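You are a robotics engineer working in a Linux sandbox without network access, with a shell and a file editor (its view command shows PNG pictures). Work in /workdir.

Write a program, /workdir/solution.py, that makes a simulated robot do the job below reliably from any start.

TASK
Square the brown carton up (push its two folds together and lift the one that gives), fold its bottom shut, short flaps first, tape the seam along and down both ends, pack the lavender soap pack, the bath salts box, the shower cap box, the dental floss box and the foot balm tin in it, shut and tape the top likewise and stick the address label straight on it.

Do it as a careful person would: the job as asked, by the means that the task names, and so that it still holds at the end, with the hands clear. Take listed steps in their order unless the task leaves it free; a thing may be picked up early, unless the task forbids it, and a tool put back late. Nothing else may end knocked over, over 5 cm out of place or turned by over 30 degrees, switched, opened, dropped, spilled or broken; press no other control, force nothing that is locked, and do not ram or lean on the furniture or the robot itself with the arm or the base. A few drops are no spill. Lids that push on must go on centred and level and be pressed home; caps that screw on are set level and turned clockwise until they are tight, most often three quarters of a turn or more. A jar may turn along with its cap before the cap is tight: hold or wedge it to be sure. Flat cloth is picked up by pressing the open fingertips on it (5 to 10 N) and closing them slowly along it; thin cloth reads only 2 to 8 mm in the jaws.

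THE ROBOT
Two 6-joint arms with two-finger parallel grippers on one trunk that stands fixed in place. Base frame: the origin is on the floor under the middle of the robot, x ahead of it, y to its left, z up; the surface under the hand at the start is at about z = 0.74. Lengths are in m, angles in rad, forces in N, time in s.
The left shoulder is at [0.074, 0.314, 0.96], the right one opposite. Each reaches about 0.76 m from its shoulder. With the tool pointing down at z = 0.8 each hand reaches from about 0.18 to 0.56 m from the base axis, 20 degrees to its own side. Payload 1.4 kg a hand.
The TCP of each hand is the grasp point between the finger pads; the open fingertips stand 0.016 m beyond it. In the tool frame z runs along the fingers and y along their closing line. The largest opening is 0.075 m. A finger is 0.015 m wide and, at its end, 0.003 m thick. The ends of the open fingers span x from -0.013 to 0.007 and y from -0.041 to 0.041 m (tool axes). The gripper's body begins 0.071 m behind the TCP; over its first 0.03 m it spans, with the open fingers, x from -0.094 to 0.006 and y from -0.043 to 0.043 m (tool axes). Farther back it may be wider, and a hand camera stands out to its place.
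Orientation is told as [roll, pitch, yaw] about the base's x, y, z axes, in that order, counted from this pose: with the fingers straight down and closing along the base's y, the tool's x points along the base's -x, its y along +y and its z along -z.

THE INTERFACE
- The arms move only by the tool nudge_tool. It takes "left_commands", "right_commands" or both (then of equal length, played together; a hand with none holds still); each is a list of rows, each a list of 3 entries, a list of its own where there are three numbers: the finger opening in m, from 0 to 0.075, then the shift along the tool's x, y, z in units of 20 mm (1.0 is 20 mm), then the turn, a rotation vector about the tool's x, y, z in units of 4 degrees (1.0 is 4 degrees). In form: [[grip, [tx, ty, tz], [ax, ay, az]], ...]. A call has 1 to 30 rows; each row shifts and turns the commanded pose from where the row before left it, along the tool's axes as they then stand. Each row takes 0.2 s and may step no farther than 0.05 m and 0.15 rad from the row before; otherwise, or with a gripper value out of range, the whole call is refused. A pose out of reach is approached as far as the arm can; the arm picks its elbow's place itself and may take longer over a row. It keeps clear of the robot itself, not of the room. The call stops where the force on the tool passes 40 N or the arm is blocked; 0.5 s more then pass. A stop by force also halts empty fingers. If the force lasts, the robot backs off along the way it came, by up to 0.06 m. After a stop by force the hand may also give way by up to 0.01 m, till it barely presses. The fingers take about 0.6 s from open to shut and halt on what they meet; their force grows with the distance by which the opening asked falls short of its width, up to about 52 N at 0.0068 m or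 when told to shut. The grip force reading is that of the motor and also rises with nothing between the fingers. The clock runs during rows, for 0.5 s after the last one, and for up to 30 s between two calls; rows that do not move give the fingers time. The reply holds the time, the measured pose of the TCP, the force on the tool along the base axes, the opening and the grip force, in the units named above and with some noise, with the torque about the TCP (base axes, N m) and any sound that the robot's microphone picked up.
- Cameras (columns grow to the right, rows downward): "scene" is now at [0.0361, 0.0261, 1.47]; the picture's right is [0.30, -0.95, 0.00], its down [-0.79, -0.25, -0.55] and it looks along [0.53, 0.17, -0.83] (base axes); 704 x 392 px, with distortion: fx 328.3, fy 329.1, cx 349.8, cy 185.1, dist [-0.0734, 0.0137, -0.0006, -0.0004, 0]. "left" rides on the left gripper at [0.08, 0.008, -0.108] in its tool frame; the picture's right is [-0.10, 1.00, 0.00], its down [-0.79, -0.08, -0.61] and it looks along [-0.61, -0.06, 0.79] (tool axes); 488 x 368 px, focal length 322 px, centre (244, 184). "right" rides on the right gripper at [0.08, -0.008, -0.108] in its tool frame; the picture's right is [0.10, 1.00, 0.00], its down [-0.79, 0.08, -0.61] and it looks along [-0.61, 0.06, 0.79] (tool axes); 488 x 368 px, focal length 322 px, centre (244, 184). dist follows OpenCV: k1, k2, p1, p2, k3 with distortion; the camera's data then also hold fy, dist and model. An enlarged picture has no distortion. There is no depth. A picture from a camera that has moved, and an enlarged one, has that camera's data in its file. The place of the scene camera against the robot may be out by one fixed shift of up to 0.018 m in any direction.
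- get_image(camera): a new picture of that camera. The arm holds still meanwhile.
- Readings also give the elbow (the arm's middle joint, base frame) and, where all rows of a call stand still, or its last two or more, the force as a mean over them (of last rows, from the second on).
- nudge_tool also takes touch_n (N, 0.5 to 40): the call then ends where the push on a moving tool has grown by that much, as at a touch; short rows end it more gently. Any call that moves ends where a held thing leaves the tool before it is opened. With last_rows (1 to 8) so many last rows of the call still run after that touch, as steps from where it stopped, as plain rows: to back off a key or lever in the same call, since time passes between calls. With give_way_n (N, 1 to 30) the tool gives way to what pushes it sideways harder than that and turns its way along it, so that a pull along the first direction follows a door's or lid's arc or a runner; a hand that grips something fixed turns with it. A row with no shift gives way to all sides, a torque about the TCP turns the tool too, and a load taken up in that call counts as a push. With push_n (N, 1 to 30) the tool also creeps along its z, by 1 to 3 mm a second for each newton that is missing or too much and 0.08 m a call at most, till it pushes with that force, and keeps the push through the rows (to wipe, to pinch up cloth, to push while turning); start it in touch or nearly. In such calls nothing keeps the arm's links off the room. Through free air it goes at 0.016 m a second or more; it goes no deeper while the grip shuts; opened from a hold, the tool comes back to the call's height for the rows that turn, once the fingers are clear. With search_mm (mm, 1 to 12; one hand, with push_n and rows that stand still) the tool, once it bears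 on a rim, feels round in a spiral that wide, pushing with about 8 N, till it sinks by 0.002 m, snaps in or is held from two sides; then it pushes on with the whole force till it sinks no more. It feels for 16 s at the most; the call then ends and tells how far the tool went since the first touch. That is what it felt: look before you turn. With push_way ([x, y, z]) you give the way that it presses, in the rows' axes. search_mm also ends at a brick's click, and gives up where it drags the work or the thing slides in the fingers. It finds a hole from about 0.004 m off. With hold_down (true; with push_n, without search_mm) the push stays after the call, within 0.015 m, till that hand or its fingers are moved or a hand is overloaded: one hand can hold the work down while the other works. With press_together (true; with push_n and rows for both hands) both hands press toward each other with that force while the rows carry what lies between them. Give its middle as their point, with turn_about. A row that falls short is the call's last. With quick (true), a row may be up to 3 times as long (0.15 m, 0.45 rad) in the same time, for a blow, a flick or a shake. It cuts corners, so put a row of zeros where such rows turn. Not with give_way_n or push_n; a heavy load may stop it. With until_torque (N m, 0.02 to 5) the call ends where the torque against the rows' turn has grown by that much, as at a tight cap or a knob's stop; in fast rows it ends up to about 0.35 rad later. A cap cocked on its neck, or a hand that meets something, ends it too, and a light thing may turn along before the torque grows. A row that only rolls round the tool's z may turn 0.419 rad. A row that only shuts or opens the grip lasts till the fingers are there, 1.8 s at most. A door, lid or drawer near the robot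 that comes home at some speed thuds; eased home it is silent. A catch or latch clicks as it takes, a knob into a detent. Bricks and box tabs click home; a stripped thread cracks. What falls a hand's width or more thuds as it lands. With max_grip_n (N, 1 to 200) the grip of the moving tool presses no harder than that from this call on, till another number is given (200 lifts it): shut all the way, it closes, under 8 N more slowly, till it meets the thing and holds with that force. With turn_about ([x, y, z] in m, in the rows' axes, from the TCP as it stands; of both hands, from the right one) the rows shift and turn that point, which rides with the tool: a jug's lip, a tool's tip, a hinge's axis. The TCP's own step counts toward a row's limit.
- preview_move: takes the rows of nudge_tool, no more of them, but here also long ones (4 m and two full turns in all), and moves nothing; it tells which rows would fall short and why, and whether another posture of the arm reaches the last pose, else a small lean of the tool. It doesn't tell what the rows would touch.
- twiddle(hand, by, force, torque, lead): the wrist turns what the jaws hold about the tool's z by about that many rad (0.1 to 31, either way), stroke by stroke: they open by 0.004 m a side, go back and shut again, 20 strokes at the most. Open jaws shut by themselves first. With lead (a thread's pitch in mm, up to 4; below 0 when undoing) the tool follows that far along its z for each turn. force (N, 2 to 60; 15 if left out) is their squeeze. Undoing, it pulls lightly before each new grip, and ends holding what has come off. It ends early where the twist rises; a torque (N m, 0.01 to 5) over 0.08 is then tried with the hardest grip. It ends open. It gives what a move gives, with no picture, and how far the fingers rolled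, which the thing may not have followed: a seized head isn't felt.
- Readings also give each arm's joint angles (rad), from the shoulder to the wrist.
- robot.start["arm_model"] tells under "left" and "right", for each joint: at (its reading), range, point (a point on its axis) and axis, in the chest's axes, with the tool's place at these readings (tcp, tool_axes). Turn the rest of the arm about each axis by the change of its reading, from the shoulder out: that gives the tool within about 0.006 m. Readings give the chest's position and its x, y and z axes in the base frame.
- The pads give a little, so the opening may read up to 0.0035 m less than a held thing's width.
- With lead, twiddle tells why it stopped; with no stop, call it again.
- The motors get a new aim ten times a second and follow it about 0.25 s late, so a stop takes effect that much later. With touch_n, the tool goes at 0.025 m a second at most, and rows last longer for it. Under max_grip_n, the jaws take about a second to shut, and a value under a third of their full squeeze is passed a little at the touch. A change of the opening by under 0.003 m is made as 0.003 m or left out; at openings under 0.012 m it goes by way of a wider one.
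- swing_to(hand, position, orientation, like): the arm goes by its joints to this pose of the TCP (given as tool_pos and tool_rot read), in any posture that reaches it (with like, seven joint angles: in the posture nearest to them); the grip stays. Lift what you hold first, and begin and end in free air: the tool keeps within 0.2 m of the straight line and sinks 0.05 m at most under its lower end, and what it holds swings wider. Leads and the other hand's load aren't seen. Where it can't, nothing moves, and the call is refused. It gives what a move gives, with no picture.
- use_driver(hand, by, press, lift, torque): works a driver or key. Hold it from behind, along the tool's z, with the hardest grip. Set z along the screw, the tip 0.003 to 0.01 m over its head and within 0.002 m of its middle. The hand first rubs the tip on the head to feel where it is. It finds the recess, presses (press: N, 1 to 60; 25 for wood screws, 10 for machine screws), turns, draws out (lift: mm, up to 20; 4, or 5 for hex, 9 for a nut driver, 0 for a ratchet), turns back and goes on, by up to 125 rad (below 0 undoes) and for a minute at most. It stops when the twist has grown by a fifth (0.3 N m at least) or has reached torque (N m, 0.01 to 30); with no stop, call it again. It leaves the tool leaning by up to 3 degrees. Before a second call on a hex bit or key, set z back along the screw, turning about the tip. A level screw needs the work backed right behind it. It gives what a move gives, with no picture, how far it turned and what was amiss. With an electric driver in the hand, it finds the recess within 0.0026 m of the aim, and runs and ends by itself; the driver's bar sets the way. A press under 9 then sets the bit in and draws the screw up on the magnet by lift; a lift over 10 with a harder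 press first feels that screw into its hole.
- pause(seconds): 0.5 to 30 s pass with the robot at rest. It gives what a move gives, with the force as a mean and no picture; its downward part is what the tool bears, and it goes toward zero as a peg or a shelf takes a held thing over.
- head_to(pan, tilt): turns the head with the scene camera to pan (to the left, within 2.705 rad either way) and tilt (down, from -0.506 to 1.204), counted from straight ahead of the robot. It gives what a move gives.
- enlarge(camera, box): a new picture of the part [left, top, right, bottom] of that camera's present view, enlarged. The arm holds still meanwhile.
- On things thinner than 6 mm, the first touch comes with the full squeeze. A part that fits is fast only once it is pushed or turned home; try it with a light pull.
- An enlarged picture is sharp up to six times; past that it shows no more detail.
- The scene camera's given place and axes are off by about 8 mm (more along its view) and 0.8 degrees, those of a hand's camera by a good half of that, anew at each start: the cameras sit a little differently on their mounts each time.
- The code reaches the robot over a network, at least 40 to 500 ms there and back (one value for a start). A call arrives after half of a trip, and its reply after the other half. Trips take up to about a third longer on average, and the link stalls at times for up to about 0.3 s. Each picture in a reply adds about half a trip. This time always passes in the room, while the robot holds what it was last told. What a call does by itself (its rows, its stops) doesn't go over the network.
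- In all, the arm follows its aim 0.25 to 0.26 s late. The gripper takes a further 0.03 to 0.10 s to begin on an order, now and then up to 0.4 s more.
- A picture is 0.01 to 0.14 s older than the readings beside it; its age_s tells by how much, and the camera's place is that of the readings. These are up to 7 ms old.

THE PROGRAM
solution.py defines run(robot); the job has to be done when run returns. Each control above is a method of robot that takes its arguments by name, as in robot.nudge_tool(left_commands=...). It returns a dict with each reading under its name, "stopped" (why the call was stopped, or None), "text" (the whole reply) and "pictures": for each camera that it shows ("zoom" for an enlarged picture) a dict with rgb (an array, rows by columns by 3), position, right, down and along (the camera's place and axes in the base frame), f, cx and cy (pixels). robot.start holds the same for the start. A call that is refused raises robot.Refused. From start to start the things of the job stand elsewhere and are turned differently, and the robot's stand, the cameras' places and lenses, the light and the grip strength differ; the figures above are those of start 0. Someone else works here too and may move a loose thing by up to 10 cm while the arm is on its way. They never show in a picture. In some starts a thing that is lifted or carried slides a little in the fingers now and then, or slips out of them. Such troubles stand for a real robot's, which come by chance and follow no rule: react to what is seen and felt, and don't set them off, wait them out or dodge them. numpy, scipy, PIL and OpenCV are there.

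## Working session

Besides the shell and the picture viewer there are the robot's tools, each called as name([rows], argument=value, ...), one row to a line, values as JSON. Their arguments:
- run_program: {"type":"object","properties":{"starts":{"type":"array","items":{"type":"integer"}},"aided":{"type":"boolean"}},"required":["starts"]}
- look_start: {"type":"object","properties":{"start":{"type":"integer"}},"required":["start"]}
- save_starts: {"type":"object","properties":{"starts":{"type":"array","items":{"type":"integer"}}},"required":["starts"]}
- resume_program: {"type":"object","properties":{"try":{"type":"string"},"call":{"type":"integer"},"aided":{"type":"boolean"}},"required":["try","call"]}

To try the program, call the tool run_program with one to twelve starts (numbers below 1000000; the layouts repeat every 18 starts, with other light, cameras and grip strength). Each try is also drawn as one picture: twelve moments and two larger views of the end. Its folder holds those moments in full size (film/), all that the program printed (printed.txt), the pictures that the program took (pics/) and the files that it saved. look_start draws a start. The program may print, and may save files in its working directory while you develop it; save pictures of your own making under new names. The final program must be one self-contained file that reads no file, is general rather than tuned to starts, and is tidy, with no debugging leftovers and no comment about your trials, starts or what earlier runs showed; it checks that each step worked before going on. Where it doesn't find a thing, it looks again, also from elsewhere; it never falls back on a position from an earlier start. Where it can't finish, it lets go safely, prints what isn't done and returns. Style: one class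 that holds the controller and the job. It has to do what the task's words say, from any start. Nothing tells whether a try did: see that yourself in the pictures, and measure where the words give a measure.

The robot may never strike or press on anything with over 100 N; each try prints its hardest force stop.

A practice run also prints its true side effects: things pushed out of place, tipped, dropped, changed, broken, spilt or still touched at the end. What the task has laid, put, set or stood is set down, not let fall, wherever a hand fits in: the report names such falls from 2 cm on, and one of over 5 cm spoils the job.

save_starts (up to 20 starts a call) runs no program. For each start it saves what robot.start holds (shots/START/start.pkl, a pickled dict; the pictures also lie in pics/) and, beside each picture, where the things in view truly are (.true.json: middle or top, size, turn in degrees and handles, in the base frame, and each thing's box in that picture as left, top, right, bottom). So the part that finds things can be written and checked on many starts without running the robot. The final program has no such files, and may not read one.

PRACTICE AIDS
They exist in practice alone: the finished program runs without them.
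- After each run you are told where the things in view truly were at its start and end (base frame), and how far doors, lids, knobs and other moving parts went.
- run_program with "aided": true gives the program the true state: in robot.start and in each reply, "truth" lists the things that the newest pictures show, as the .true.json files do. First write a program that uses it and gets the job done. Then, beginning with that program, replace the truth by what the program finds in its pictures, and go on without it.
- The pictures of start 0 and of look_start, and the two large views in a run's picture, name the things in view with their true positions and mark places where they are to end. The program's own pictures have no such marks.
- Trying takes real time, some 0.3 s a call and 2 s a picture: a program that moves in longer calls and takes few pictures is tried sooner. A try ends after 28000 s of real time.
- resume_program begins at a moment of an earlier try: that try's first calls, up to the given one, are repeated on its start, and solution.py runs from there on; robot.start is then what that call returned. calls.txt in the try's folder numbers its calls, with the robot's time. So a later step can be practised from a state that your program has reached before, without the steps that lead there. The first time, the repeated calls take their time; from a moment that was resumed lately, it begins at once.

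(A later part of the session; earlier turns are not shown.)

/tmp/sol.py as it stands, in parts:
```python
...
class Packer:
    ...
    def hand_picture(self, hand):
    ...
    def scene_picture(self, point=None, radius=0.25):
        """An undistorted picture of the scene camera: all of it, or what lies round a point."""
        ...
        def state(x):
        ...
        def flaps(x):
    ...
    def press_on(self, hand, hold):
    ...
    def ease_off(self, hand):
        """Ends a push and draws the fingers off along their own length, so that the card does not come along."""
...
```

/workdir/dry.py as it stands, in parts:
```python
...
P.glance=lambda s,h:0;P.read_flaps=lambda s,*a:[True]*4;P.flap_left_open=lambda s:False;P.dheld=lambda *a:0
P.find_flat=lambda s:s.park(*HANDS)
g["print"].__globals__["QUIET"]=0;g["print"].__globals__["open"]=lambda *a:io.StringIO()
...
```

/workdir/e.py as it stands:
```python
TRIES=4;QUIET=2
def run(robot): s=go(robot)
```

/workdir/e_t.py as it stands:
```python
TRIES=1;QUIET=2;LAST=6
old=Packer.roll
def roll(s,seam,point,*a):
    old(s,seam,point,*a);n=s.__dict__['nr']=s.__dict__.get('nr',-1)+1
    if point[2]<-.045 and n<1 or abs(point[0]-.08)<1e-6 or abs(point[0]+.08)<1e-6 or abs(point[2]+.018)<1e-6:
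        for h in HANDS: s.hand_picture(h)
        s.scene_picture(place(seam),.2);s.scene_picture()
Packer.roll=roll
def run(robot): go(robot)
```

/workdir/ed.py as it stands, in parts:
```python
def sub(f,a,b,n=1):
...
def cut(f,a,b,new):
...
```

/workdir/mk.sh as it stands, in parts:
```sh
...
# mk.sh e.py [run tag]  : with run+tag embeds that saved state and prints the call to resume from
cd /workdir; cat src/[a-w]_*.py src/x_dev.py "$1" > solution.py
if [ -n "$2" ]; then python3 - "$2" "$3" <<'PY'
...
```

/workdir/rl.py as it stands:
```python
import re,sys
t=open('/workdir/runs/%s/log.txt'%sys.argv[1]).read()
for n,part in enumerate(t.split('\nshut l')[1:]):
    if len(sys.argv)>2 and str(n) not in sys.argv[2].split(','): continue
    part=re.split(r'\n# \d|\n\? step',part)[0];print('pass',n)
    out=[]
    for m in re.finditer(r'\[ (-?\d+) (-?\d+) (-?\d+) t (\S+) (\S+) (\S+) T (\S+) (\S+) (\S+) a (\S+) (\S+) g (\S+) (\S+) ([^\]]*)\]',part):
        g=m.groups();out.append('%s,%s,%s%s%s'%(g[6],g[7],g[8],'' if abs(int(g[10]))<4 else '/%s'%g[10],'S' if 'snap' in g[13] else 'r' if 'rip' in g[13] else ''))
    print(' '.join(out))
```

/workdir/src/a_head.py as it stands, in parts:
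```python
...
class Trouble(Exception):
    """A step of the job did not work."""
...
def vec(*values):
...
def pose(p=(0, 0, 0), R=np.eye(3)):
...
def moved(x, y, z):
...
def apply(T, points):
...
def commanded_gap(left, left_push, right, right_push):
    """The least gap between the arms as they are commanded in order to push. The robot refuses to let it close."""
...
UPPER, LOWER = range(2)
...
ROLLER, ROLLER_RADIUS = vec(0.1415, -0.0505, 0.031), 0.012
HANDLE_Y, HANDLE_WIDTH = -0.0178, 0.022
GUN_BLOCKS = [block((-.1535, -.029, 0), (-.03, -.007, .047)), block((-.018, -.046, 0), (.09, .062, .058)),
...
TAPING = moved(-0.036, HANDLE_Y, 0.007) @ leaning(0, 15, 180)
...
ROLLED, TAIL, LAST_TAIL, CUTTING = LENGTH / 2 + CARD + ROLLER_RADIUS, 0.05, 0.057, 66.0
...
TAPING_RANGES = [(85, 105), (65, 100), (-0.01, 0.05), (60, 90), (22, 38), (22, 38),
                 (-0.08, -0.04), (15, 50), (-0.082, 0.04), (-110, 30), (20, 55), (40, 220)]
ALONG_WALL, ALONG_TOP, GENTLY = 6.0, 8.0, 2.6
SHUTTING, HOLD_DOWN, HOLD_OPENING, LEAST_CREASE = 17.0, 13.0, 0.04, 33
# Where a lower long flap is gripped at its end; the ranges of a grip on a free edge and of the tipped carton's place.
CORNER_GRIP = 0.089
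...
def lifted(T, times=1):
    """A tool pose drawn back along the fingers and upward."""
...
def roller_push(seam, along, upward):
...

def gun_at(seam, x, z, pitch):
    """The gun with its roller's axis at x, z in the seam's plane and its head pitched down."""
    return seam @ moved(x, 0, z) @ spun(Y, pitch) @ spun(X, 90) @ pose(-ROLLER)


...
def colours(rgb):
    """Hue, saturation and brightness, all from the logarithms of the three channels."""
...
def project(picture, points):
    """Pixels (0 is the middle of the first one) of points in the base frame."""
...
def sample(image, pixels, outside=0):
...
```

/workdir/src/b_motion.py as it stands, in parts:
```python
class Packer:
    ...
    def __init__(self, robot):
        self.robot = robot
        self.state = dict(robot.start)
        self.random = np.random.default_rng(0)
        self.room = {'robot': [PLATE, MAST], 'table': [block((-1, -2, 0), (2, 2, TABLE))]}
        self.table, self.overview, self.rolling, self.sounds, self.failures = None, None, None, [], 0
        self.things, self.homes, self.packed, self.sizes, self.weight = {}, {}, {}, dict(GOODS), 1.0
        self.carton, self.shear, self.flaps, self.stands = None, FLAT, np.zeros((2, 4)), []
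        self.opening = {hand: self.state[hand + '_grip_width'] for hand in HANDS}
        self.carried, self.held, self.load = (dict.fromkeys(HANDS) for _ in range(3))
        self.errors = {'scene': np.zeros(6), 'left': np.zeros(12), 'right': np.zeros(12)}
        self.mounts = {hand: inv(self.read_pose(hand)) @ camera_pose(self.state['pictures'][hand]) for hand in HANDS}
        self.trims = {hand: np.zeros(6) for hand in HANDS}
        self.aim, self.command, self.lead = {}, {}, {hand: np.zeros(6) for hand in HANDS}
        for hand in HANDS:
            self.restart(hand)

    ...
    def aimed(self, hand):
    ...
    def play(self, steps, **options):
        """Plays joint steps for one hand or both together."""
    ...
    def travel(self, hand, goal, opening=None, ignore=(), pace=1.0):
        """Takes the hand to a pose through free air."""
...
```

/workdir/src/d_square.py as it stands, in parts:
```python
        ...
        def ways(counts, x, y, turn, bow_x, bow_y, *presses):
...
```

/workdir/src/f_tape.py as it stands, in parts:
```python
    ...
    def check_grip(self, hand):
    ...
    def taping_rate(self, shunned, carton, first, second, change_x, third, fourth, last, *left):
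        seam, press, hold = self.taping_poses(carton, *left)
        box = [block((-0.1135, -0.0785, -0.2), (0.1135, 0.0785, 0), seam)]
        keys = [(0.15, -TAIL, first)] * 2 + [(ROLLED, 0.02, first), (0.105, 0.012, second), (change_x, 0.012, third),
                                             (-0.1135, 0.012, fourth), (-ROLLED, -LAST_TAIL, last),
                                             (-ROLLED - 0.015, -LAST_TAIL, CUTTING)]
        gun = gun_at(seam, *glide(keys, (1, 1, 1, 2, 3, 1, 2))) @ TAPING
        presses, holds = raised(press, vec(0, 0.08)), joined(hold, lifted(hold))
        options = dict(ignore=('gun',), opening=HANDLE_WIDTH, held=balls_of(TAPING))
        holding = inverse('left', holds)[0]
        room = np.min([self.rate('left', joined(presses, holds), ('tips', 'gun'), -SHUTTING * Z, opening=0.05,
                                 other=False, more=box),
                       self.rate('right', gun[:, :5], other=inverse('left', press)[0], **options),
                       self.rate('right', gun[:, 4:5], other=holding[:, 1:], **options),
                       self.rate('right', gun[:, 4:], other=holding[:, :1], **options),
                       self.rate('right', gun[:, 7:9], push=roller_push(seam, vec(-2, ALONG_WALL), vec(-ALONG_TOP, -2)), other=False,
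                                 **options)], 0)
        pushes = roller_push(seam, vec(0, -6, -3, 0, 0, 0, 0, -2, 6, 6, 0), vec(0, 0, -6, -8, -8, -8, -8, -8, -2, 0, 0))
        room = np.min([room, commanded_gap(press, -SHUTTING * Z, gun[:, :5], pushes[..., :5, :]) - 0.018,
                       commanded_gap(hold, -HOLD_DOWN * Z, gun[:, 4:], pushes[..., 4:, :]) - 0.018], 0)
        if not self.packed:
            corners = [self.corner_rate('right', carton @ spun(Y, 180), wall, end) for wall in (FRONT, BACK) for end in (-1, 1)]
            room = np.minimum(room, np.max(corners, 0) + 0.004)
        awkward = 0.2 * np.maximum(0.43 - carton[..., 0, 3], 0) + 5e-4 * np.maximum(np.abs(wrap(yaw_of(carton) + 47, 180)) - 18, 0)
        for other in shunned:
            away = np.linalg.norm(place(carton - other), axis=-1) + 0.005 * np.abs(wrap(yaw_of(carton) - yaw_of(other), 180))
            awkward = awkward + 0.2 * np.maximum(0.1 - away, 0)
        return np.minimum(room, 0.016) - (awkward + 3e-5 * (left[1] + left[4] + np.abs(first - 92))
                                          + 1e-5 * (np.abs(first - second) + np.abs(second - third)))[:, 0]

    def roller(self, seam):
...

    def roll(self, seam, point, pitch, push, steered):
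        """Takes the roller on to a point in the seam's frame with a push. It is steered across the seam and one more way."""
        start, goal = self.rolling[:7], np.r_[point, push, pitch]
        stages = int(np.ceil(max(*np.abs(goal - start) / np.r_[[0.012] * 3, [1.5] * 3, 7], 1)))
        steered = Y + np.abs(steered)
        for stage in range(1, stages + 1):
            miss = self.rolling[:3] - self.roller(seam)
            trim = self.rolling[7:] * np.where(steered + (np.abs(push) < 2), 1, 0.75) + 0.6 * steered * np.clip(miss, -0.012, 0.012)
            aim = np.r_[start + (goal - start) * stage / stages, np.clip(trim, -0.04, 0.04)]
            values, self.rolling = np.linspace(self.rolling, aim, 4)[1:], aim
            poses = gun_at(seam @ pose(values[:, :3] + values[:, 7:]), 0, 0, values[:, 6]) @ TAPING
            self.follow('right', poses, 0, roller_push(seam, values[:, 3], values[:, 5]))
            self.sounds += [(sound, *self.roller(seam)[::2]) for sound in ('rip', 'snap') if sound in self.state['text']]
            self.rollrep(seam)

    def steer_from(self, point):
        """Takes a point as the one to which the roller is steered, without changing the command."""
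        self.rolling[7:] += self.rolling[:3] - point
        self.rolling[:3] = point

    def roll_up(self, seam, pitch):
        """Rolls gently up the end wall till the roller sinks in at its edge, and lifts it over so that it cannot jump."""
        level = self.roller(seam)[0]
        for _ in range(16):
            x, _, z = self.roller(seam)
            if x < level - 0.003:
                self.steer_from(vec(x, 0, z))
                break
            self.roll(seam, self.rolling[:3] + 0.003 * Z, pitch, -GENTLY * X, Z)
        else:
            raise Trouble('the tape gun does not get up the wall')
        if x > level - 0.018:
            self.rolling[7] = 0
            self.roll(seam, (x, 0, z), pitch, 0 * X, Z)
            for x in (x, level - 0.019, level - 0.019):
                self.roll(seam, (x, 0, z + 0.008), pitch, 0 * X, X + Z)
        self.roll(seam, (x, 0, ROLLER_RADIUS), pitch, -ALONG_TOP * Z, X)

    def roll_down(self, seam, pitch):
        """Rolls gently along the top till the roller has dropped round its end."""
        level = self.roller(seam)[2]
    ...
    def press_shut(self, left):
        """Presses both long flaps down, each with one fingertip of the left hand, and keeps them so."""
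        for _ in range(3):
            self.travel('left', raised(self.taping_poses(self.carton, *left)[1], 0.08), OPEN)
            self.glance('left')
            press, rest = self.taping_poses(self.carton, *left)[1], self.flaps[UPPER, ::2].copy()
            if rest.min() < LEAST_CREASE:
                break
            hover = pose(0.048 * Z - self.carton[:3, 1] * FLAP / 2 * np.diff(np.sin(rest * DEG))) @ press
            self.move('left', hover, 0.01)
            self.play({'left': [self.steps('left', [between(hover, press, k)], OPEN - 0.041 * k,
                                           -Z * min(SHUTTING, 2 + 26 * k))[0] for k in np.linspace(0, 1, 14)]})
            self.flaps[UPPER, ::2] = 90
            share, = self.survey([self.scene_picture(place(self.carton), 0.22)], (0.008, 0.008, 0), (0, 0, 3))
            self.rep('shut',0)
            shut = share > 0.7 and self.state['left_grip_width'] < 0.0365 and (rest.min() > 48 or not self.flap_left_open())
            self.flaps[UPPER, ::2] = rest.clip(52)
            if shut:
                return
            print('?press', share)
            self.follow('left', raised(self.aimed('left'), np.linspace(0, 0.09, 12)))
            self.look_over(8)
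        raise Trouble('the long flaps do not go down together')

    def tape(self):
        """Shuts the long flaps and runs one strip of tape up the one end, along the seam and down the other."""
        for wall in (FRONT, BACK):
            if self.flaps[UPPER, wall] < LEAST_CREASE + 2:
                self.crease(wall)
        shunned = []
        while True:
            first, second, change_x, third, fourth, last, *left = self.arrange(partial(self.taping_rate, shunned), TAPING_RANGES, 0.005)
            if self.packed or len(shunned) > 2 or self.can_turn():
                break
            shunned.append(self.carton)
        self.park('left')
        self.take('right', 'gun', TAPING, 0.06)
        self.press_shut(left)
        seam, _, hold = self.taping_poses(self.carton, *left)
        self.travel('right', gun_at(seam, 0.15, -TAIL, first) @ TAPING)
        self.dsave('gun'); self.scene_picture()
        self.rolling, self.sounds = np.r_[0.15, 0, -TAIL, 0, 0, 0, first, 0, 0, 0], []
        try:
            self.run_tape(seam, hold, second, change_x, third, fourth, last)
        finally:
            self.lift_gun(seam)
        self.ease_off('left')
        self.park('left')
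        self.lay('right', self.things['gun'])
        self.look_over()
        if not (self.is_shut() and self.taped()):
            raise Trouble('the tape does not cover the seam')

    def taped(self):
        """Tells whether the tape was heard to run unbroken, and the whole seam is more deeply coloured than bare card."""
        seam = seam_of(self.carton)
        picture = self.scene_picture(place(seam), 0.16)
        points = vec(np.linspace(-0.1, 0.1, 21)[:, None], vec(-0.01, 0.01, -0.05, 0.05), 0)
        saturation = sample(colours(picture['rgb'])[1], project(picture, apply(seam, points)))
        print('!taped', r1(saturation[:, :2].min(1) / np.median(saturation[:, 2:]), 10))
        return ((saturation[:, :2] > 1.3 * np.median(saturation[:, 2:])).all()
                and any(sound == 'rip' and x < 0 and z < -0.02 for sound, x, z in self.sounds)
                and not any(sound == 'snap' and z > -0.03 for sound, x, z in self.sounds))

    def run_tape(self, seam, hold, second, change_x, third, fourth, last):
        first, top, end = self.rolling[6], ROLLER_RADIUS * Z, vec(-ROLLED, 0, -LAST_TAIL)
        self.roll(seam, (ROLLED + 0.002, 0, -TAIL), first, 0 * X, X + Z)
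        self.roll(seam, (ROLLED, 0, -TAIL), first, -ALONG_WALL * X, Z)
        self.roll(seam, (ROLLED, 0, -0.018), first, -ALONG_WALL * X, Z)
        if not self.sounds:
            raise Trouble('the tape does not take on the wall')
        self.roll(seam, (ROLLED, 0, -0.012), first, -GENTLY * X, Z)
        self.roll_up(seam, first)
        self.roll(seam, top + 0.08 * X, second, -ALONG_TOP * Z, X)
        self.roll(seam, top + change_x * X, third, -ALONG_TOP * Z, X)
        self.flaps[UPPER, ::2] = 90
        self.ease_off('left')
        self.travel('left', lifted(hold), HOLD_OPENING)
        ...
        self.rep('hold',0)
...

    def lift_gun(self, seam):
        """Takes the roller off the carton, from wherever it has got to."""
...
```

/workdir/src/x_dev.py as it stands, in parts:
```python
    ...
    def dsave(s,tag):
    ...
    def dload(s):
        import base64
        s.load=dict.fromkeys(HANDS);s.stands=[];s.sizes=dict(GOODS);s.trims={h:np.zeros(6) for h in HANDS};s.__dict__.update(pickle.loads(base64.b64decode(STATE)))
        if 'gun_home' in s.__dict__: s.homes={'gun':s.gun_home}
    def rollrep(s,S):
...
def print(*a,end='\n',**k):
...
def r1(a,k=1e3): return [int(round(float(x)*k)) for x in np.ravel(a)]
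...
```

View /workdir/v/a.png

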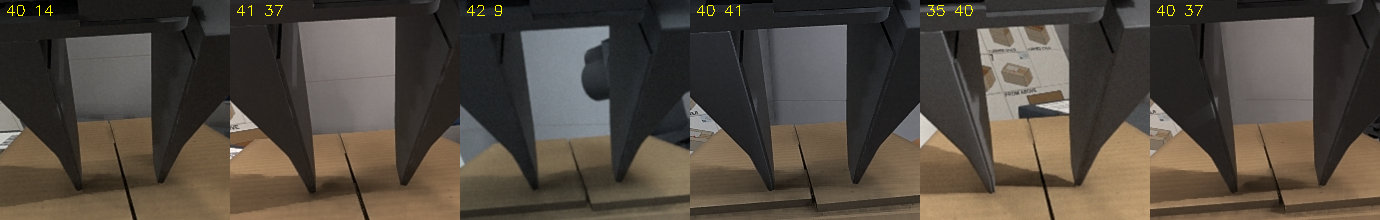

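```bash
cd /workdir && cat > /tmp/p.py <<'E'
from ed import *
F='f_tape.py'
cut(F,"    def roll(self, seam, point, pitch, push, steered):","    def steer_from(",'''    def roll(self, seam, point, pitch, push, steered):
        """Takes the roller on to a point in the seam's frame with a push, which the left hand helps the carton to bear.

        The roller is steered across the seam and in the given further ways.
        """
        start, goal = self.rolling[:7], np.r_[point, push, pitch]
        stages = int(np.ceil(max(*np.abs(goal - start) / np.r_[[0.012] * 3, [1.5] * 3, 7], 1)))
        gains = 0.4 * Y + 0.6 * np.abs(steered)
        for stage in range(1, stages + 1):
            miss = np.clip(self.rolling[:3] - self.roller(seam), -0.012, 0.012)
            trim = self.rolling[7:] * np.where(gains + (np.abs(push) < 2), 1, 0.75) + gains * miss
            aim = np.r_[start + (goal - start) * stage / stages, np.clip(trim, -TRIMS, TRIMS)]
            values, self.rolling = np.linspace(self.rolling, aim, 4)[1:], aim
            poses = gun_at(seam @ pose(values[:, :3] + values[:, 7:]), 0, 0, values[:, 6]) @ TAPING
            steps = {'right': self.steps('right', poses, 0, roller_push(seam, values[:, 3], values[:, 5]))}
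            if self.bearing:
                steps['left'] = self.steps('left', [self.aimed('left')] * 3, push=counter_push(seam, values[:, 3], self.bearing))
            self.play(steps)
            self.sounds += [(sound, *self.roller(seam)[::2]) for sound in ('rip', 'snap') if sound in self.state['text']]
            self.rollrep(seam)

    def roller_offset(self, seam):
        """How far the roller lies beside the seam. The left hand's camera sees both between its fingers."""
        picture, shares = self.hand_picture('left'), np.linspace(0, 1, 40) ** 1.5
        _, saturation, brightness = colours(picture['rgb'])

        def pixels(near, far):
            return project(picture, apply(seam, vec(-0.08 + 0.19 * shares, near + (far - near) * shares, 0)))

        def darkness(*ends):
            left, middle, right = (sample(brightness, pixels(*ends) + (gap, 0)) for gap in (-4, 0, 4))
            return np.clip(np.minimum(left, right) - middle, 0, 0.25).mean(-1)

        nears, fars = (part.reshape(-1, 1) for part in np.meshgrid(np.arange(-0.008, 0.008, 0.0005), np.arange(-0.02, 0.02, 0.0005)))
        best = darkness(nears, fars).argmax()
        card = np.median([sample(saturation, pixels(nears[best, None], fars[best]) + (gap, 0)) for gap in (-8, 8)])
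        across = np.arange(-0.07, 0.04, 0.001)
        band = project(picture, apply(seam, vec(0.138, fars[best] + across, np.linspace(0.002, 0.02, 10)[:, None])))
        edges = np.correlate((sample(saturation, band) > 1.6 * card).mean(0), np.repeat([-1, 1], 10) / 10, 'same')
        offset = across[10 + edges[10:-10].argmax()] + TAPE_WIDTH / 2
        print('!offset', r1([offset, nears[best, 0], fars[best, 0]]), r1([darkness(nears[best, None], fars[best])[0], edges[10:-10].max()], 100))
        return offset if darkness(nears[best, None], fars[best]) > 0.05 and edges[10:-10].max() > 0.25 else 0.0

    def line_up(self, seam, pitch):
        """Brings the roller to the seam's far end. Gives the line that the hand follows to keep it on the seam."""
        self.travel('right', gun_at(seam, 0.15, 0, pitch) @ TAPING)
        self.scene_picture()
        self.rolling, self.sounds, shift = np.r_[0.15, 0, 0, 0, 0, 0, pitch, 0, 0, 0], [], 0.0
        for _ in range(3):
            self.check_grip('right')
            self.roll(seam, (0.15, -shift, 0), pitch, 0 * X, X + Z)
            error = self.roller_offset(seam) - self.roller(seam)[1]
            change, shift = error - shift, error
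            if abs(shift) > 0.012 + 0.007 * self.failures:
                raise Trouble('the tape gun has shifted in the fingers')
            if abs(change) < 0.006:
                break
        self.rolling[1] += shift
        return seam @ moved(0, -shift, 0)

''')
sub(F,"""        self.travel('right', gun_at(seam, 0.15, -TAIL, first) @ TAPING)
        self.dsave('gun'); self.scene_picture()
        self.rolling, self.sounds = np.r_[0.15, 0, -TAIL, 0, 0, 0, first, 0, 0, 0], []
        try:
            self.run_tape(seam, hold, second, change_x, third, fourth, last)
        finally:
            self.lift_gun(seam)
""","""        seam = self.line_up(seam, first)
        try:
            self.bearing = SHUTTING
            self.run_tape(seam, hold, second, change_x, third, fourth, last)
        finally:
            self.lift_gun(seam)
            self.bearing = 0
""")
sub(F,"""        self.roll(seam, (ROLLED + 0.002, 0, -TAIL), first, 0 * X, X + Z)
""","""        self.roll(seam, (0.145, 0, -TAIL), first, 0 * X, X + Z)
        self.roll(seam, (ROLLED + 0.002, 0, -TAIL), first, 0 * X, X + Z)
""")
sub(F,"""        self.flaps[UPPER, ::2] = 90
        self.ease_off('left')
        self.travel('left', lifted(hold), HOLD_OPENING)
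        self.press_on('left', hold)
""","""        self.flaps[UPPER, ::2], self.bearing = 90, 0
        self.ease_off('left')
        self.travel('left', lifted(hold), HOLD_OPENING)
        self.press_on('left', hold)
        self.bearing = HOLD_DOWN
""")
sub(F,"""        points = vec(np.linspace(-0.1, 0.1, 21)[:, None], vec(-0.01, 0.01, -0.05, 0.05), 0)
        saturation = sample(colours(picture['rgb'])[1], project(picture, apply(seam, points)))
        print('!taped', r1(saturation[:, :2].min(1) / np.median(saturation[:, 2:]), 10))
        return ((saturation[:, :2] > 1.3 * np.median(saturation[:, 2:])).all()
                and any(sound == 'rip' and x < 0 and z < -0.02 for sound, x, z in self.sounds)
                and not any(sound == 'snap' and z > -0.03 for sound, x, z in self.sounds))
""","""        points = vec(np.linspace(-0.1, 0.1, 21)[:, None], vec(-0.01, 0.01, -0.05, 0.05), 0)
        saturation = sample(colours(picture['rgb'])[1], project(picture, apply(seam, points)))
        print('!taped', r1(saturation[:, :2].min(1) / np.median(saturation[:, 2:]), 10))
        print('!tail', r1(sample(colours(picture['rgb'])[1], project(picture, apply(seam, vec(-.1135, vec(0, .05), -np.arange(.01, .08, .01)[:, None])))).T / np.median(saturation[:, 2:]), 10))
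        tails = {np.sign(x) for sound, x, z in self.sounds if sound == 'rip' and z < -0.03}
        return ((saturation[:, :2] > 1.3 * np.median(saturation[:, 2:])).all() and len(tails) == 2
                and not any(sound == 'snap' and z > -0.03 for sound, x, z in self.sounds))
""")
sub(F,"""        room = np.min([room, commanded_gap(press, -SHUTTING * Z, gun[:, :5], pushes[..., :5, :]) - 0.018,
                       commanded_gap(hold, -HOLD_DOWN * Z, gun[:, 4:], pushes[..., 4:, :]) - 0.018], 0)
""","""        for left_pose, force, part in ((press, SHUTTING, slice(5)), (hold, HOLD_DOWN, slice(4, None))):
            gap = commanded_gap(left_pose, counter_push(seam, along[part], force), gun[:, part], pushes[..., part, :])
            room = np.minimum(room, gap - 0.018)
""")
sub(F,"""        pushes = roller_push(seam, vec(0, -6, -3, 0, 0, 0, 0, -2, 6, 6, 0), vec(0, 0, -6, -8, -8, -8, -8, -8, -2, 0, 0))
""","""        along = vec(0, -6, -3, 0, 0, 0, 0, -2, 6, 6, 0)
        pushes = roller_push(seam, along, vec(0, 0, -6, -8, -8, -8, -8, -8, -2, 0, 0))
""")
sub('a_head.py',"def gun_at(seam",'''def counter_push(seam, along, down):
    """The push of the hand that holds the carton down while the roller pushes it along."""
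    return -0.5 * seam[..., :3, 0] * along[..., None] - down * Z


def gun_at(seam''')
sub('a_head.py',"(-0.08, -0.04), (15, 50), (-0.082","(-0.08, -0.04), (20, 48), (-0.082")
sub('a_head.py',"ALONG_WALL, ALONG_TOP, GENTLY = 6.0, 8.0, 2.6\n","ALONG_WALL, ALONG_TOP, GENTLY = 6.0, 8.0, 2.6\nTRIMS = vec(0.04, 0.018, 0.04)\n")
sub('a_head.py',"HANDLE_Y, HANDLE_WIDTH = -0.0178, 0.022","HANDLE_Y, HANDLE_WIDTH, TAPE_WIDTH = -0.0178, 0.022, 0.048")
sub('b_motion.py',"self.table, self.overview, self.rolling, self.sounds, self.failures = None, None, None, [], 0","self.table, self.overview, self.failures = None, None, 0\n        self.rolling, self.sounds, self.bearing = None, [], 0")
sub('x_dev.py',"s.stands=[];","s.stands=[];s.bearing=0;")
E
PYTHONPATH=. python3 /tmp/p.py; printf 'TRIES=2;QUIET=2;LAST=6\ndef run(robot): s=go(robot)\n' > e_t.py && ./mk.sh e_t.py 110_start2 s6; sed -i 's/^P.find_flat=/P.roller_offset=lambda s,seam:s.roller(seam)[1]\nP.find_flat=/' dry.py; timeout 300 python3 dry.py -q 2
```

```text
/workdir/runs/110_start2 385.5 ['179 385.5 s pause']
2 calls 101 cpu 43 drags 2 gaps 0 
```

resume_program(try="110_start2", call=179, aided=true)

```text
start 2: the program ran to its end; ended at 632 s after 132 calls; force stops 0; side effects: none; picture: runs/116_start2/film.png
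truly, at the start (base frame, m): brown carton middle [0.298, 0.084, 0.742], turned -95.0 degrees; lavender soap pack middle [0.351, 0.502, 0.754], turned 3.0 degrees; brown carton inside top [0.253, 0.088, 0.818], turned -95.0 degrees; bath salts box middle [0.31, 0.286, 0.759], turned -138.0 degrees; shower cap box middle [0.334, 0.407, 0.751], turned -97.0 degrees; dental floss box middle [0.434, 0.345, 0.75], turned 90.0 degrees; foot balm tin middle [0.254, 0.429, 0.752], turned 131.0 degrees; brown carton left wall middle [0.3, 0.119, 0.748], turned to 2.0 degrees (shut 90.0, open 0.0); brown carton back wall middle [0.286, -0.065, 0.751], turned to 178.0 degrees (shut 90.0, open 0.0); brown carton front bottom flap middle [0.209, 0.092, 0.742], turned to 0.0 degrees (shut 90.0, open 0.0); brown carton left bottom flap middle [0.216, 0.126, 0.748], turned to 0.0 degrees (shut 90.0, open 0.0); brown carton back bottom flap middle [0.197, -0.058, 0.751], turned to 0.0 degrees (shut 90.0, open 0.0); brown carton front top flap middle [0.386, 0.077, 0.742], turned to 0.0 degrees (shut 90.0, open 0.0); brown carton left top flap middle [0.385, 0.113, 0.748], turned to 0.0 degrees (shut 90.0, open 0.0); brown carton back top flap middle [0.374, -0.072, 0.751], turned to 0.0 degrees (shut 90.0, open 0.0); blue tape gun middle [0.399, -0.349, 0.769], turned 28.0 degrees
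truly, at the end (base frame, m): brown carton middle [0.501, 0.032, 0.866], turned 154.0 degrees; lavender soap pack middle [0.351, 0.502, 0.754], turned 3.0 degrees; brown carton inside top [0.467, -0.037, 0.911], turned 154.0 degrees; bath salts box middle [0.31, 0.286, 0.759], turned -138.0 degrees; shower cap box middle [0.334, 0.407, 0.751], turned -97.0 degrees; dental floss box middle [0.434, 0.345, 0.75], turned 90.0 degrees; foot balm tin middle [0.254, 0.429, 0.752], turned 131.0 degrees; address label middle [0.635, -0.138, 0.815], turned -82.0 degrees; blue tape gun middle [0.353, -0.363, 0.769], turned 34.0 degrees; wall lamp plug middle [0.498, 0.662, 1.122], turned -90.0 degrees; brown carton back wall middle [0.429, -0.104, 0.866], turned to 91.9 degrees (shut 90.0, open 0.0); brown carton back bottom flap middle [0.446, -0.07, 0.917], turned to 90.3 degrees (shut 90.0, open 0.0); brown carton back top flap middle [0.43, -0.104, 0.778], turned to 1.1 degrees (shut 90.0, open 0.0); wall lamp cord middle [0.495, 0.596, 1.343]; brown carton right wall middle [0.364, 0.012, 0.866], turned to 88.1 degrees (shut 90.0, open 0.0); brown carton right bottom flap middle [0.398, -0.005, 0.913], turned to 90.8 degrees (shut 90.0, open 0.0)
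truly, parts that move: brown carton left wall turns from 90 (shut) to 0 (open) degrees: 2 at the start, 2 to 88.2 on the way, 88.1 at the end; brown carton back wall turns from 90 (shut) to 0 (open) degrees: 178 at the start, 91.8 to 178 on the way, 91.9 at the end; brown carton front bottom flap turns from 90 (shut) to 0 (open) degrees: 0 at the start, 0 to 90.4 on the way, 90.4 at the end; brown carton left bottom flap turns from 90 (shut) to 0 (open) degrees: 0 at the start, 0 to 93.2 on the way, 93.1 at the end; brown carton back bottom flap turns from 90 (shut) to 0 (open) degrees: 0 at the start, 0 to 90.4 on the way, 90.3 at the end; brown carton front top flap turns from 90 (shut) to 0 (open) degrees: 0 at the start, 0 to 0.7 on the way, 0.7 at the end; brown carton left top flap turns from 90 (shut) to 0 (open) degrees: 0 at the start, -0.2 to 0 on the way, -0.2 at the end; brown carton back top flap turns from 90 (shut) to 0 (open) degrees: 0 at the start, 0 to 1.1 on the way, 1.1 at the end
```

```bash
cd /workdir && python3 rl.py 116_start2; grep -o '!offset.*\|!taped.*\|!tail.*\|MOVED.*\|^?.*\|.\{70\}!offset' runs/116_start2/log.txt | cut -c1-150; grep -o '!offset.*' runs/116_start2/log.txt
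```

```text
pass 0
140,-3,-1 138,1,-11 136,2,-24 139,2,-33 136,2,-39 138,0,-49 129,0,-49 124,0,-48 124,-2,-49 123,-2,-49 122,0,-49r 121,0,-49 124,-2,-40 121,-3,-29r 124,-4,-16r 124,-4,-15 124,-2,-12 124,-2,-9 124,-2,-5 121,-2,0 121,-2,0 121,-2,0 116,0,8 115,5,10 116,4,7 115,3,9 92,0,13 95,-1,18 96,-4,13 97,-4,13 101,0,12r 102,3,13 101,2,13 102,3,13 103,1,12 93,3,12 80,3,13r 64,2,13r 53,2,13r 43,0,13 28,-1,13r 17,-1,13r 5,-3,12 -3,-2,13r -13,-1,13 -25,0,12r -37,-2,12r -50,-2,13 -58,-2,12r -71,0,12 -87,-1,12r -87,2,12 -92,2,13r -96,2,13 -100,4,13 -105,3,13 -109,2,12 -113,2,13 -131,-3,-8 -131,-4,-13 -129,-3,-11 -130,1,-14r -129,5,-13 -129,8,-24r -129,8,-36 -129,8,-48r -128,9,-57 -128,8,-59 -129,8,-60 -131,7,-59S -130,8,-58 -130,6,-59 -129,5,-59 -135,5,-63 -150,1,-65 -161,3,-63
MOVED brown carton [1, 2, -4, 0, -1] grip:801 leave_flap:1865 drag:1924
!offset [3, -2, -3] [23, 89]
!taped [25, 25, 24, 25, 25, 25, 26, 25, 26, 25, 25, 25, 25, 26, 25, 26, 26, 25, 26, 25, 25]
!tail [23, 22, 21, 23, 21, 20, 10, 10, 9, 10, 9, 10, 9, 9, 9, 9]
!offset [3, -2, -3] [23, 89]
```

```bash
cd /workdir && grep -o '\[ 1[45][0-9] .\{60\}' runs/116_start2/log.txt | head -3; ls runs/116_start2/pics/*left.png; python3 - <<'E'
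import cv2,glob
f=sorted(glob.glob('/workdir/runs/116_start2/pics/*left.png'))[-1]
cv2.imwrite('/workdir/v/a.png',cv2.resize(cv2.imread(f)[215:325,180:320],None,fx=5,fy=5,interpolation=cv2.INTER_CUBIC)[::-1,::-1])
E
```

```text
[ 148 -1 -3 t 2 1 2 T 140 -3 -1 a 0 1 g -1 0 ]!offset [3, -2, -3] 
[ 147 2 -12 t 4 2 4 T 138 1 -11 a 0 2 g -1 0 ][ 146 0 -24 t 5 2 5 
[ 147 1 -34 t 6 3 8 T 139 2 -33 a 0 2 g 0 0 ][ 147 0 -40 t 6 4 10 
runs/116_start2/pics/220_left.png
runs/116_start2/pics/232_left.png
runs/116_start2/pics/249_left.png
runs/116_start2/pics/253_left.png
runs/116_start2/pics/259_left.png
```

View /workdir/v/a.png

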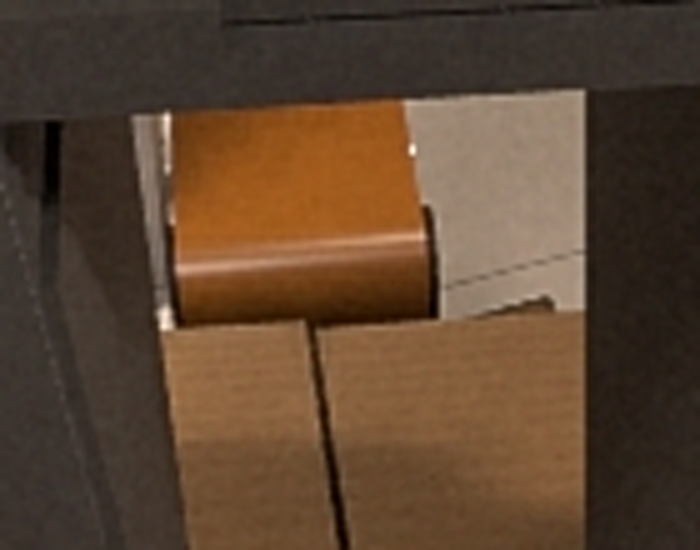

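```bash
cd /workdir && sed -i 's/np.linspace(0.002, 0.02, 10)\[:, None\]/np.linspace(0.002, 0.016, 10)[:, None]/' src/f_tape.py
./mk.sh e.py
```

```text
(no output)
```

run_program(starts=[41,46,53,14,13,37,6,57,58,62,65,66], aided=true)

```text
start 41: the program ran to its end; ended at 1430 s after 758 calls; force stops 0; side effects: none; picture: runs/117_start41/film.png
truly, at the start (base frame, m): brown carton middle [0.353, -0.078, 0.742], turned -93.0 degrees; lavender soap pack middle [0.336, 0.112, 0.754], turned -93.0 degrees; brown carton inside top [0.309, -0.075, 0.818], turned -93.0 degrees; bath salts box middle [0.435, 0.38, 0.759], turned 28.0 degrees; shower cap box middle [0.503, 0.182, 0.751], turned -86.0 degrees; dental floss box middle [0.486, 0.281, 0.75], turned 60.0 degrees; foot balm tin middle [0.368, 0.215, 0.752], turned -22.0 degrees; address label middle [0.694, -0.202, 0.815], turned -69.0 degrees; brown carton back wall middle [0.345, -0.228, 0.751], turned to 178.0 degrees (shut 90.0, open 0.0); brown carton back bottom flap middle [0.257, -0.223, 0.751], turned to 0.0 degrees (shut 90.0, open 0.0); brown carton front bottom flap middle [0.265, -0.073, 0.742], turned to 0.0 degrees (shut 90.0, open 0.0); brown carton left wall middle [0.355, -0.043, 0.748], turned to 2.0 degrees (shut 90.0, open 0.0); brown carton left bottom flap middle [0.27, -0.038, 0.748], turned to 0.0 degrees (shut 90.0, open 0.0); brown carton back top flap middle [0.434, -0.232, 0.751], turned to 0.0 degrees (shut 90.0, open 0.0); brown carton front top flap middle [0.442, -0.083, 0.742], turned to 0.0 degrees (shut 90.0, open 0.0); brown carton left top flap middle [0.44, -0.047, 0.748], turned to 0.0 degrees (shut 90.0, open 0.0)
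truly, at the end (base frame, m): brown carton middle [0.402, -0.231, 0.792], turned 137.0 degrees; address label middle [0.432, -0.187, 0.845], turned -133.0 degrees; brown carton front top flap middle [0.428, -0.203, 0.843], turned to 90.2 degrees (shut 90.0, open 0.0); brown carton left top flap middle [0.509, -0.224, 0.839], turned to 90.0 degrees (shut 90.0, open 0.0); blue tape gun middle [0.499, -0.464, 0.769], turned -9.0 degrees; brown carton right top flap middle [0.4, -0.125, 0.839], turned to 90.0 degrees (shut 90.0, open 0.0); brown carton back top flap middle [0.481, -0.147, 0.843], turned to 90.3 degrees (shut 90.0, open 0.0); brown carton left wall middle [0.537, -0.25, 0.792], turned to 90.5 degrees (shut 90.0, open 0.0); brown carton right wall middle [0.372, -0.099, 0.792], turned to 90.5 degrees (shut 90.0, open 0.0); brown carton back wall middle [0.507, -0.119, 0.792], turned to 89.5 degrees (shut 90.0, open 0.0)
truly, parts that move: brown carton back wall turns from 90 (shut) to 0 (open) degrees: 178 at the start, 45 to 178 on the way, 89.5 at the end; brown carton back bottom flap turns from 90 (shut) to 0 (open) degrees: 0 at the start, -88.5 to 90.4 on the way, 90 at the end; brown carton front bottom flap turns from 90 (shut) to 0 (open) degrees: 0 at the start, -11.6 to 90.5 on the way, 90 at the end; brown carton left wall turns from 90 (shut) to 0 (open) degrees: 2 at the start, 2 to 135 on the way, 90.5 at the end; brown carton left bottom flap turns from 90 (shut) to 0 (open) degrees: 0 at the start, -0.1 to 157.9 on the way, 89.7 at the end; brown carton back top flap turns from 90 (shut) to 0 (open) degrees: 0 at the start, -1.1 to 90.3 on the way, 90.3 at the end; brown carton front top flap turns from 90 (shut) to 0 (open) degrees: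 0 at the start, -4.5 to 90.3 on the way, 90.2 at the end; brown carton left top flap turns from 90 (shut) to 0 (open) degrees: 0 at the start, -20 to 134.2 on the way, 90 at the end
?said right hand out of reach, approached as far as the arm can: row 30 (row 30: the arm would meet the robot's body travel:969 stand_on_end:2029 turn_over:2093
?desync right [37, 6, -92, 69, 28, 20]
? step 10 the shower cap box is not between the fingers pack:2530 shift:2500 take:2111 check_grip:2125
The carton is packed, taped and labelled.

start 46: the program ran to its end; ended at 1840 s after 926 calls; force stops 1, the hardest at 44 N; side effects: none; picture: runs/117_start46/film.png
truly, at the start (base frame, m): brown carton middle [0.374, -0.124, 0.742], turned -95.0 degrees; lavender soap pack middle [0.397, 0.047, 0.754], turned 100.0 degrees; brown carton inside top [0.33, -0.12, 0.818], turned -95.0 degrees; bath salts box middle [0.299, 0.207, 0.759], turned -24.0 degrees; shower cap box middle [0.487, 0.109, 0.751], turned -96.0 degrees; dental floss box middle [0.452, 0.25, 0.75], turned 20.0 degrees; foot balm tin middle [0.406, 0.15, 0.752], turned 100.0 degrees; address label middle [0.603, -0.29, 0.815], turned -91.0 degrees; brown carton back wall middle [0.36, -0.273, 0.751], turned to 178.0 degrees (shut 90.0, open 0.0); brown carton back bottom flap middle [0.271, -0.265, 0.751], turned to 0.0 degrees (shut 90.0, open 0.0); brown carton front bottom flap middle [0.286, -0.115, 0.742], turned to 0.0 degrees (shut 90.0, open 0.0); brown carton left wall middle [0.377, -0.089, 0.748], turned to 2.0 degrees (shut 90.0, open 0.0); brown carton left bottom flap middle [0.293, -0.081, 0.748], turned to 0.0 degrees (shut 90.0, open 0.0); brown carton back top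 flap middle [0.448, -0.282, 0.751], turned to 0.0 degrees (shut 90.0, open 0.0); brown carton front top flap middle [0.462, -0.132, 0.742], turned to 0.0 degrees (shut 90.0, open 0.0); brown carton left top flap middle [0.462, -0.097, 0.748], turned to 0.0 degrees (shut 90.0, open 0.0)
truly, at the end (base frame, m): brown carton middle [0.51, -0.048, 0.792], turned -31.0 degrees; address label middle [0.453, -0.145, 0.845], turned -121.0 degrees; blue tape gun middle [0.464, -0.504, 0.769], turned 24.0 degrees; brown carton back wall middle [0.431, -0.18, 0.792], turned to 90.3 degrees (shut 90.0, open 0.0); brown carton back top flap middle [0.451, -0.147, 0.843], turned to 90.2 degrees (shut 90.0, open 0.0); brown carton left top flap middle [0.407, -0.076, 0.839], turned to 89.9 degrees (shut 90.0, open 0.0); brown carton right top flap middle [0.534, -0.152, 0.839], turned to 89.9 degrees (shut 90.0, open 0.0); brown carton left wall middle [0.374, -0.057, 0.792], turned to 89.7 degrees (shut 90.0, open 0.0)
truly, parts that move: brown carton back wall turns from 90 (shut) to 0 (open) degrees: 178 at the start, 45 to 178 on the way, 90.3 at the end; brown carton back bottom flap turns from 90 (shut) to 0 (open) degrees: 0 at the start, -79.8 to 90.4 on the way, 90 at the end; brown carton front bottom flap turns from 90 (shut) to 0 (open) degrees: 0 at the start, -13.6 to 90.4 on the way, 90 at the end; brown carton left wall turns from 90 (shut) to 0 (open) degrees: 2 at the start, 2 to 135 on the way, 89.7 at the end; brown carton left bottom flap turns from 90 (shut) to 0 (open) degrees: 0 at the start, -0.1 to 154.9 on the way, 89.7 at the end; brown carton back top flap turns from 90 (shut) to 0 (open) degrees: 0 at the start, -4.4 to 90.3 on the way, 90.2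 at the end; brown carton front top flap turns from 90 (shut) to 0 (open) degrees: 0 at the start, -2.6 to 90.3 on the way, 90.3 at the end; brown carton left top flap turns from 90 (shut) to 0 (open) degrees: 0 at the start, -22.8 to 134.1 on the way, 89.9 at the end
01 release:2128 let_go:2671
?said stops so far: 2, the hardest at 44 N travel:969 stick_label:2593
?said stops so far: 2, the hardest at 44 N travel:969 stick_label:2598
?said stops so far: 2, the hardest at 44 N stick_label:2599
?said stops so far: 2, the hardest at 44 N grip:801 stick_label:2601
?said stops so far: 2, the hardest at 44 N stick_label:2609
?said stops so far: 2, the hardest at 44 N travel:969 stick_label:2611
?said stops so far: 2, the hardest at 44 N stick_label:2615
?said stops so far: 2, the hardest at 44 N stick_label:2615
?said stops so far: 2, the hardest at 44 N stick_label:2615
?said stops so far: 2, the hardest at 44 N stick_label:2615
?said stops so far: 2, the hardest at 44 N stick_label:2615
?said stops so far: 2, the hardest at 44 N stick_label:2616
?said stops so far: 2, the hardest at 44 N stick_label:2617
?said stops so far: 2, the hardest at 44 N stick_label:2618
?said stops so far: 2, the hardest at 44 N travel:969 park:1371 stick_label:2619
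?said stops so far: 2, the hardest at 44 N travel:969 press_label:2653
?said stops so far: 2, the hardest at 44 N press_label:2655
?said stops so far: 2, the hardest at 44 N press_label:2655
?said stops so far: 2, the hardest at 44 N press_label:2655
?said stops so far: 2, the hardest at 44 N press_label:2655
?said stops so far: 2, the hardest at 44 N press_label:2655
?said stops so far: 2, the hardest at 44 N press_label:2655
?said stops so far: 2, the hardest at 44 N press_label:2655
?said stops so far: 2, the hardest at 44 N press_label:2655
?said stops so far: 2, the hardest at 44 N press_label:2655
?said stops so far: 2, the hardest at 44 N press_label:2657
?said stops so far: 2, the hardest at 44 N travel:969 park:1371 press_label:2658
?said stops so far: 2, the hardest at 44 N travel:969 take:2104 move_gun:2154
?said stops so far: 2, the hardest at 44 N take:2108 move_gun:2154
?said stops so far: 2, the hardest at 44 N grip:801 take:2109 move_gun:2154
?said stops so far: 2, the hardest at 44 N take:2116 move_gun:2154
?said stops so far: 2, the hardest at 44 N travel:969 lay:2134 move_gun:2155
?said stops so far: 2, the hardest at 44 N lay:2135 move_gun:2155
?said stops so far: 2, the hardest at 44 N lay:2137 move_gun:2155
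?said stops so far: 2, the hardest at 44 N grip:801 release:2128 lay:2139
?said stops so far: 2, the hardest at 44 N lay:2141 move_gun:2155
?said stops so far: 2, the hardest at 44 N travel:969 park:1371 move_gun:2156
The carton is packed, taped and labelled.

start 53: the program ran to its end; ended at 473 s after 240 calls; force stops 0; side effects: pc carton right bottom is still touched; picture: runs/117_start53/film.png
truly, at the start (base frame, m): brown carton middle [0.325, -0.104, 0.742], turned -97.0 degrees; lavender soap pack middle [0.288, 0.191, 0.754], turned -162.0 degrees; brown carton inside top [0.281, -0.099, 0.818], turned -97.0 degrees; bath salts box middle [0.364, 0.092, 0.759], turned -103.0 degrees; shower cap box middle [0.446, 0.114, 0.751], turned -127.0 degrees; dental floss box middle [0.268, 0.339, 0.75], turned 151.0 degrees; foot balm tin middle [0.399, 0.204, 0.752], turned -50.0 degrees; address label middle [0.574, -0.249, 0.815], turned -71.0 degrees; brown carton left wall middle [0.329, -0.07, 0.748], turned to 2.0 degrees (shut 90.0, open 0.0); brown carton left bottom flap middle [0.245, -0.06, 0.748], turned to 0.0 degrees (shut 90.0, open 0.0); brown carton front bottom flap middle [0.237, -0.094, 0.742], turned to 0.0 degrees (shut 90.0, open 0.0); brown carton back wall middle [0.308, -0.253, 0.751], turned to 178.0 degrees (shut 90.0, open 0.0); brown carton back bottom flap middle [0.22, -0.243, 0.751], turned to 0.0 degrees (shut 90.0, open 0.0); brown carton left top flap middle [0.414, -0.079, 0.748], turned to 0.0 degrees (shut 90.0, open 0.0); brown carton front top flap middle [0.414, -0.115, 0.742], turned to 0.0 degrees (shut 90.0, open 0.0); brown carton back top flap middle [0.396, -0.264, 0.751], turned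 to 0.0 degrees (shut 90.0, open 0.0)
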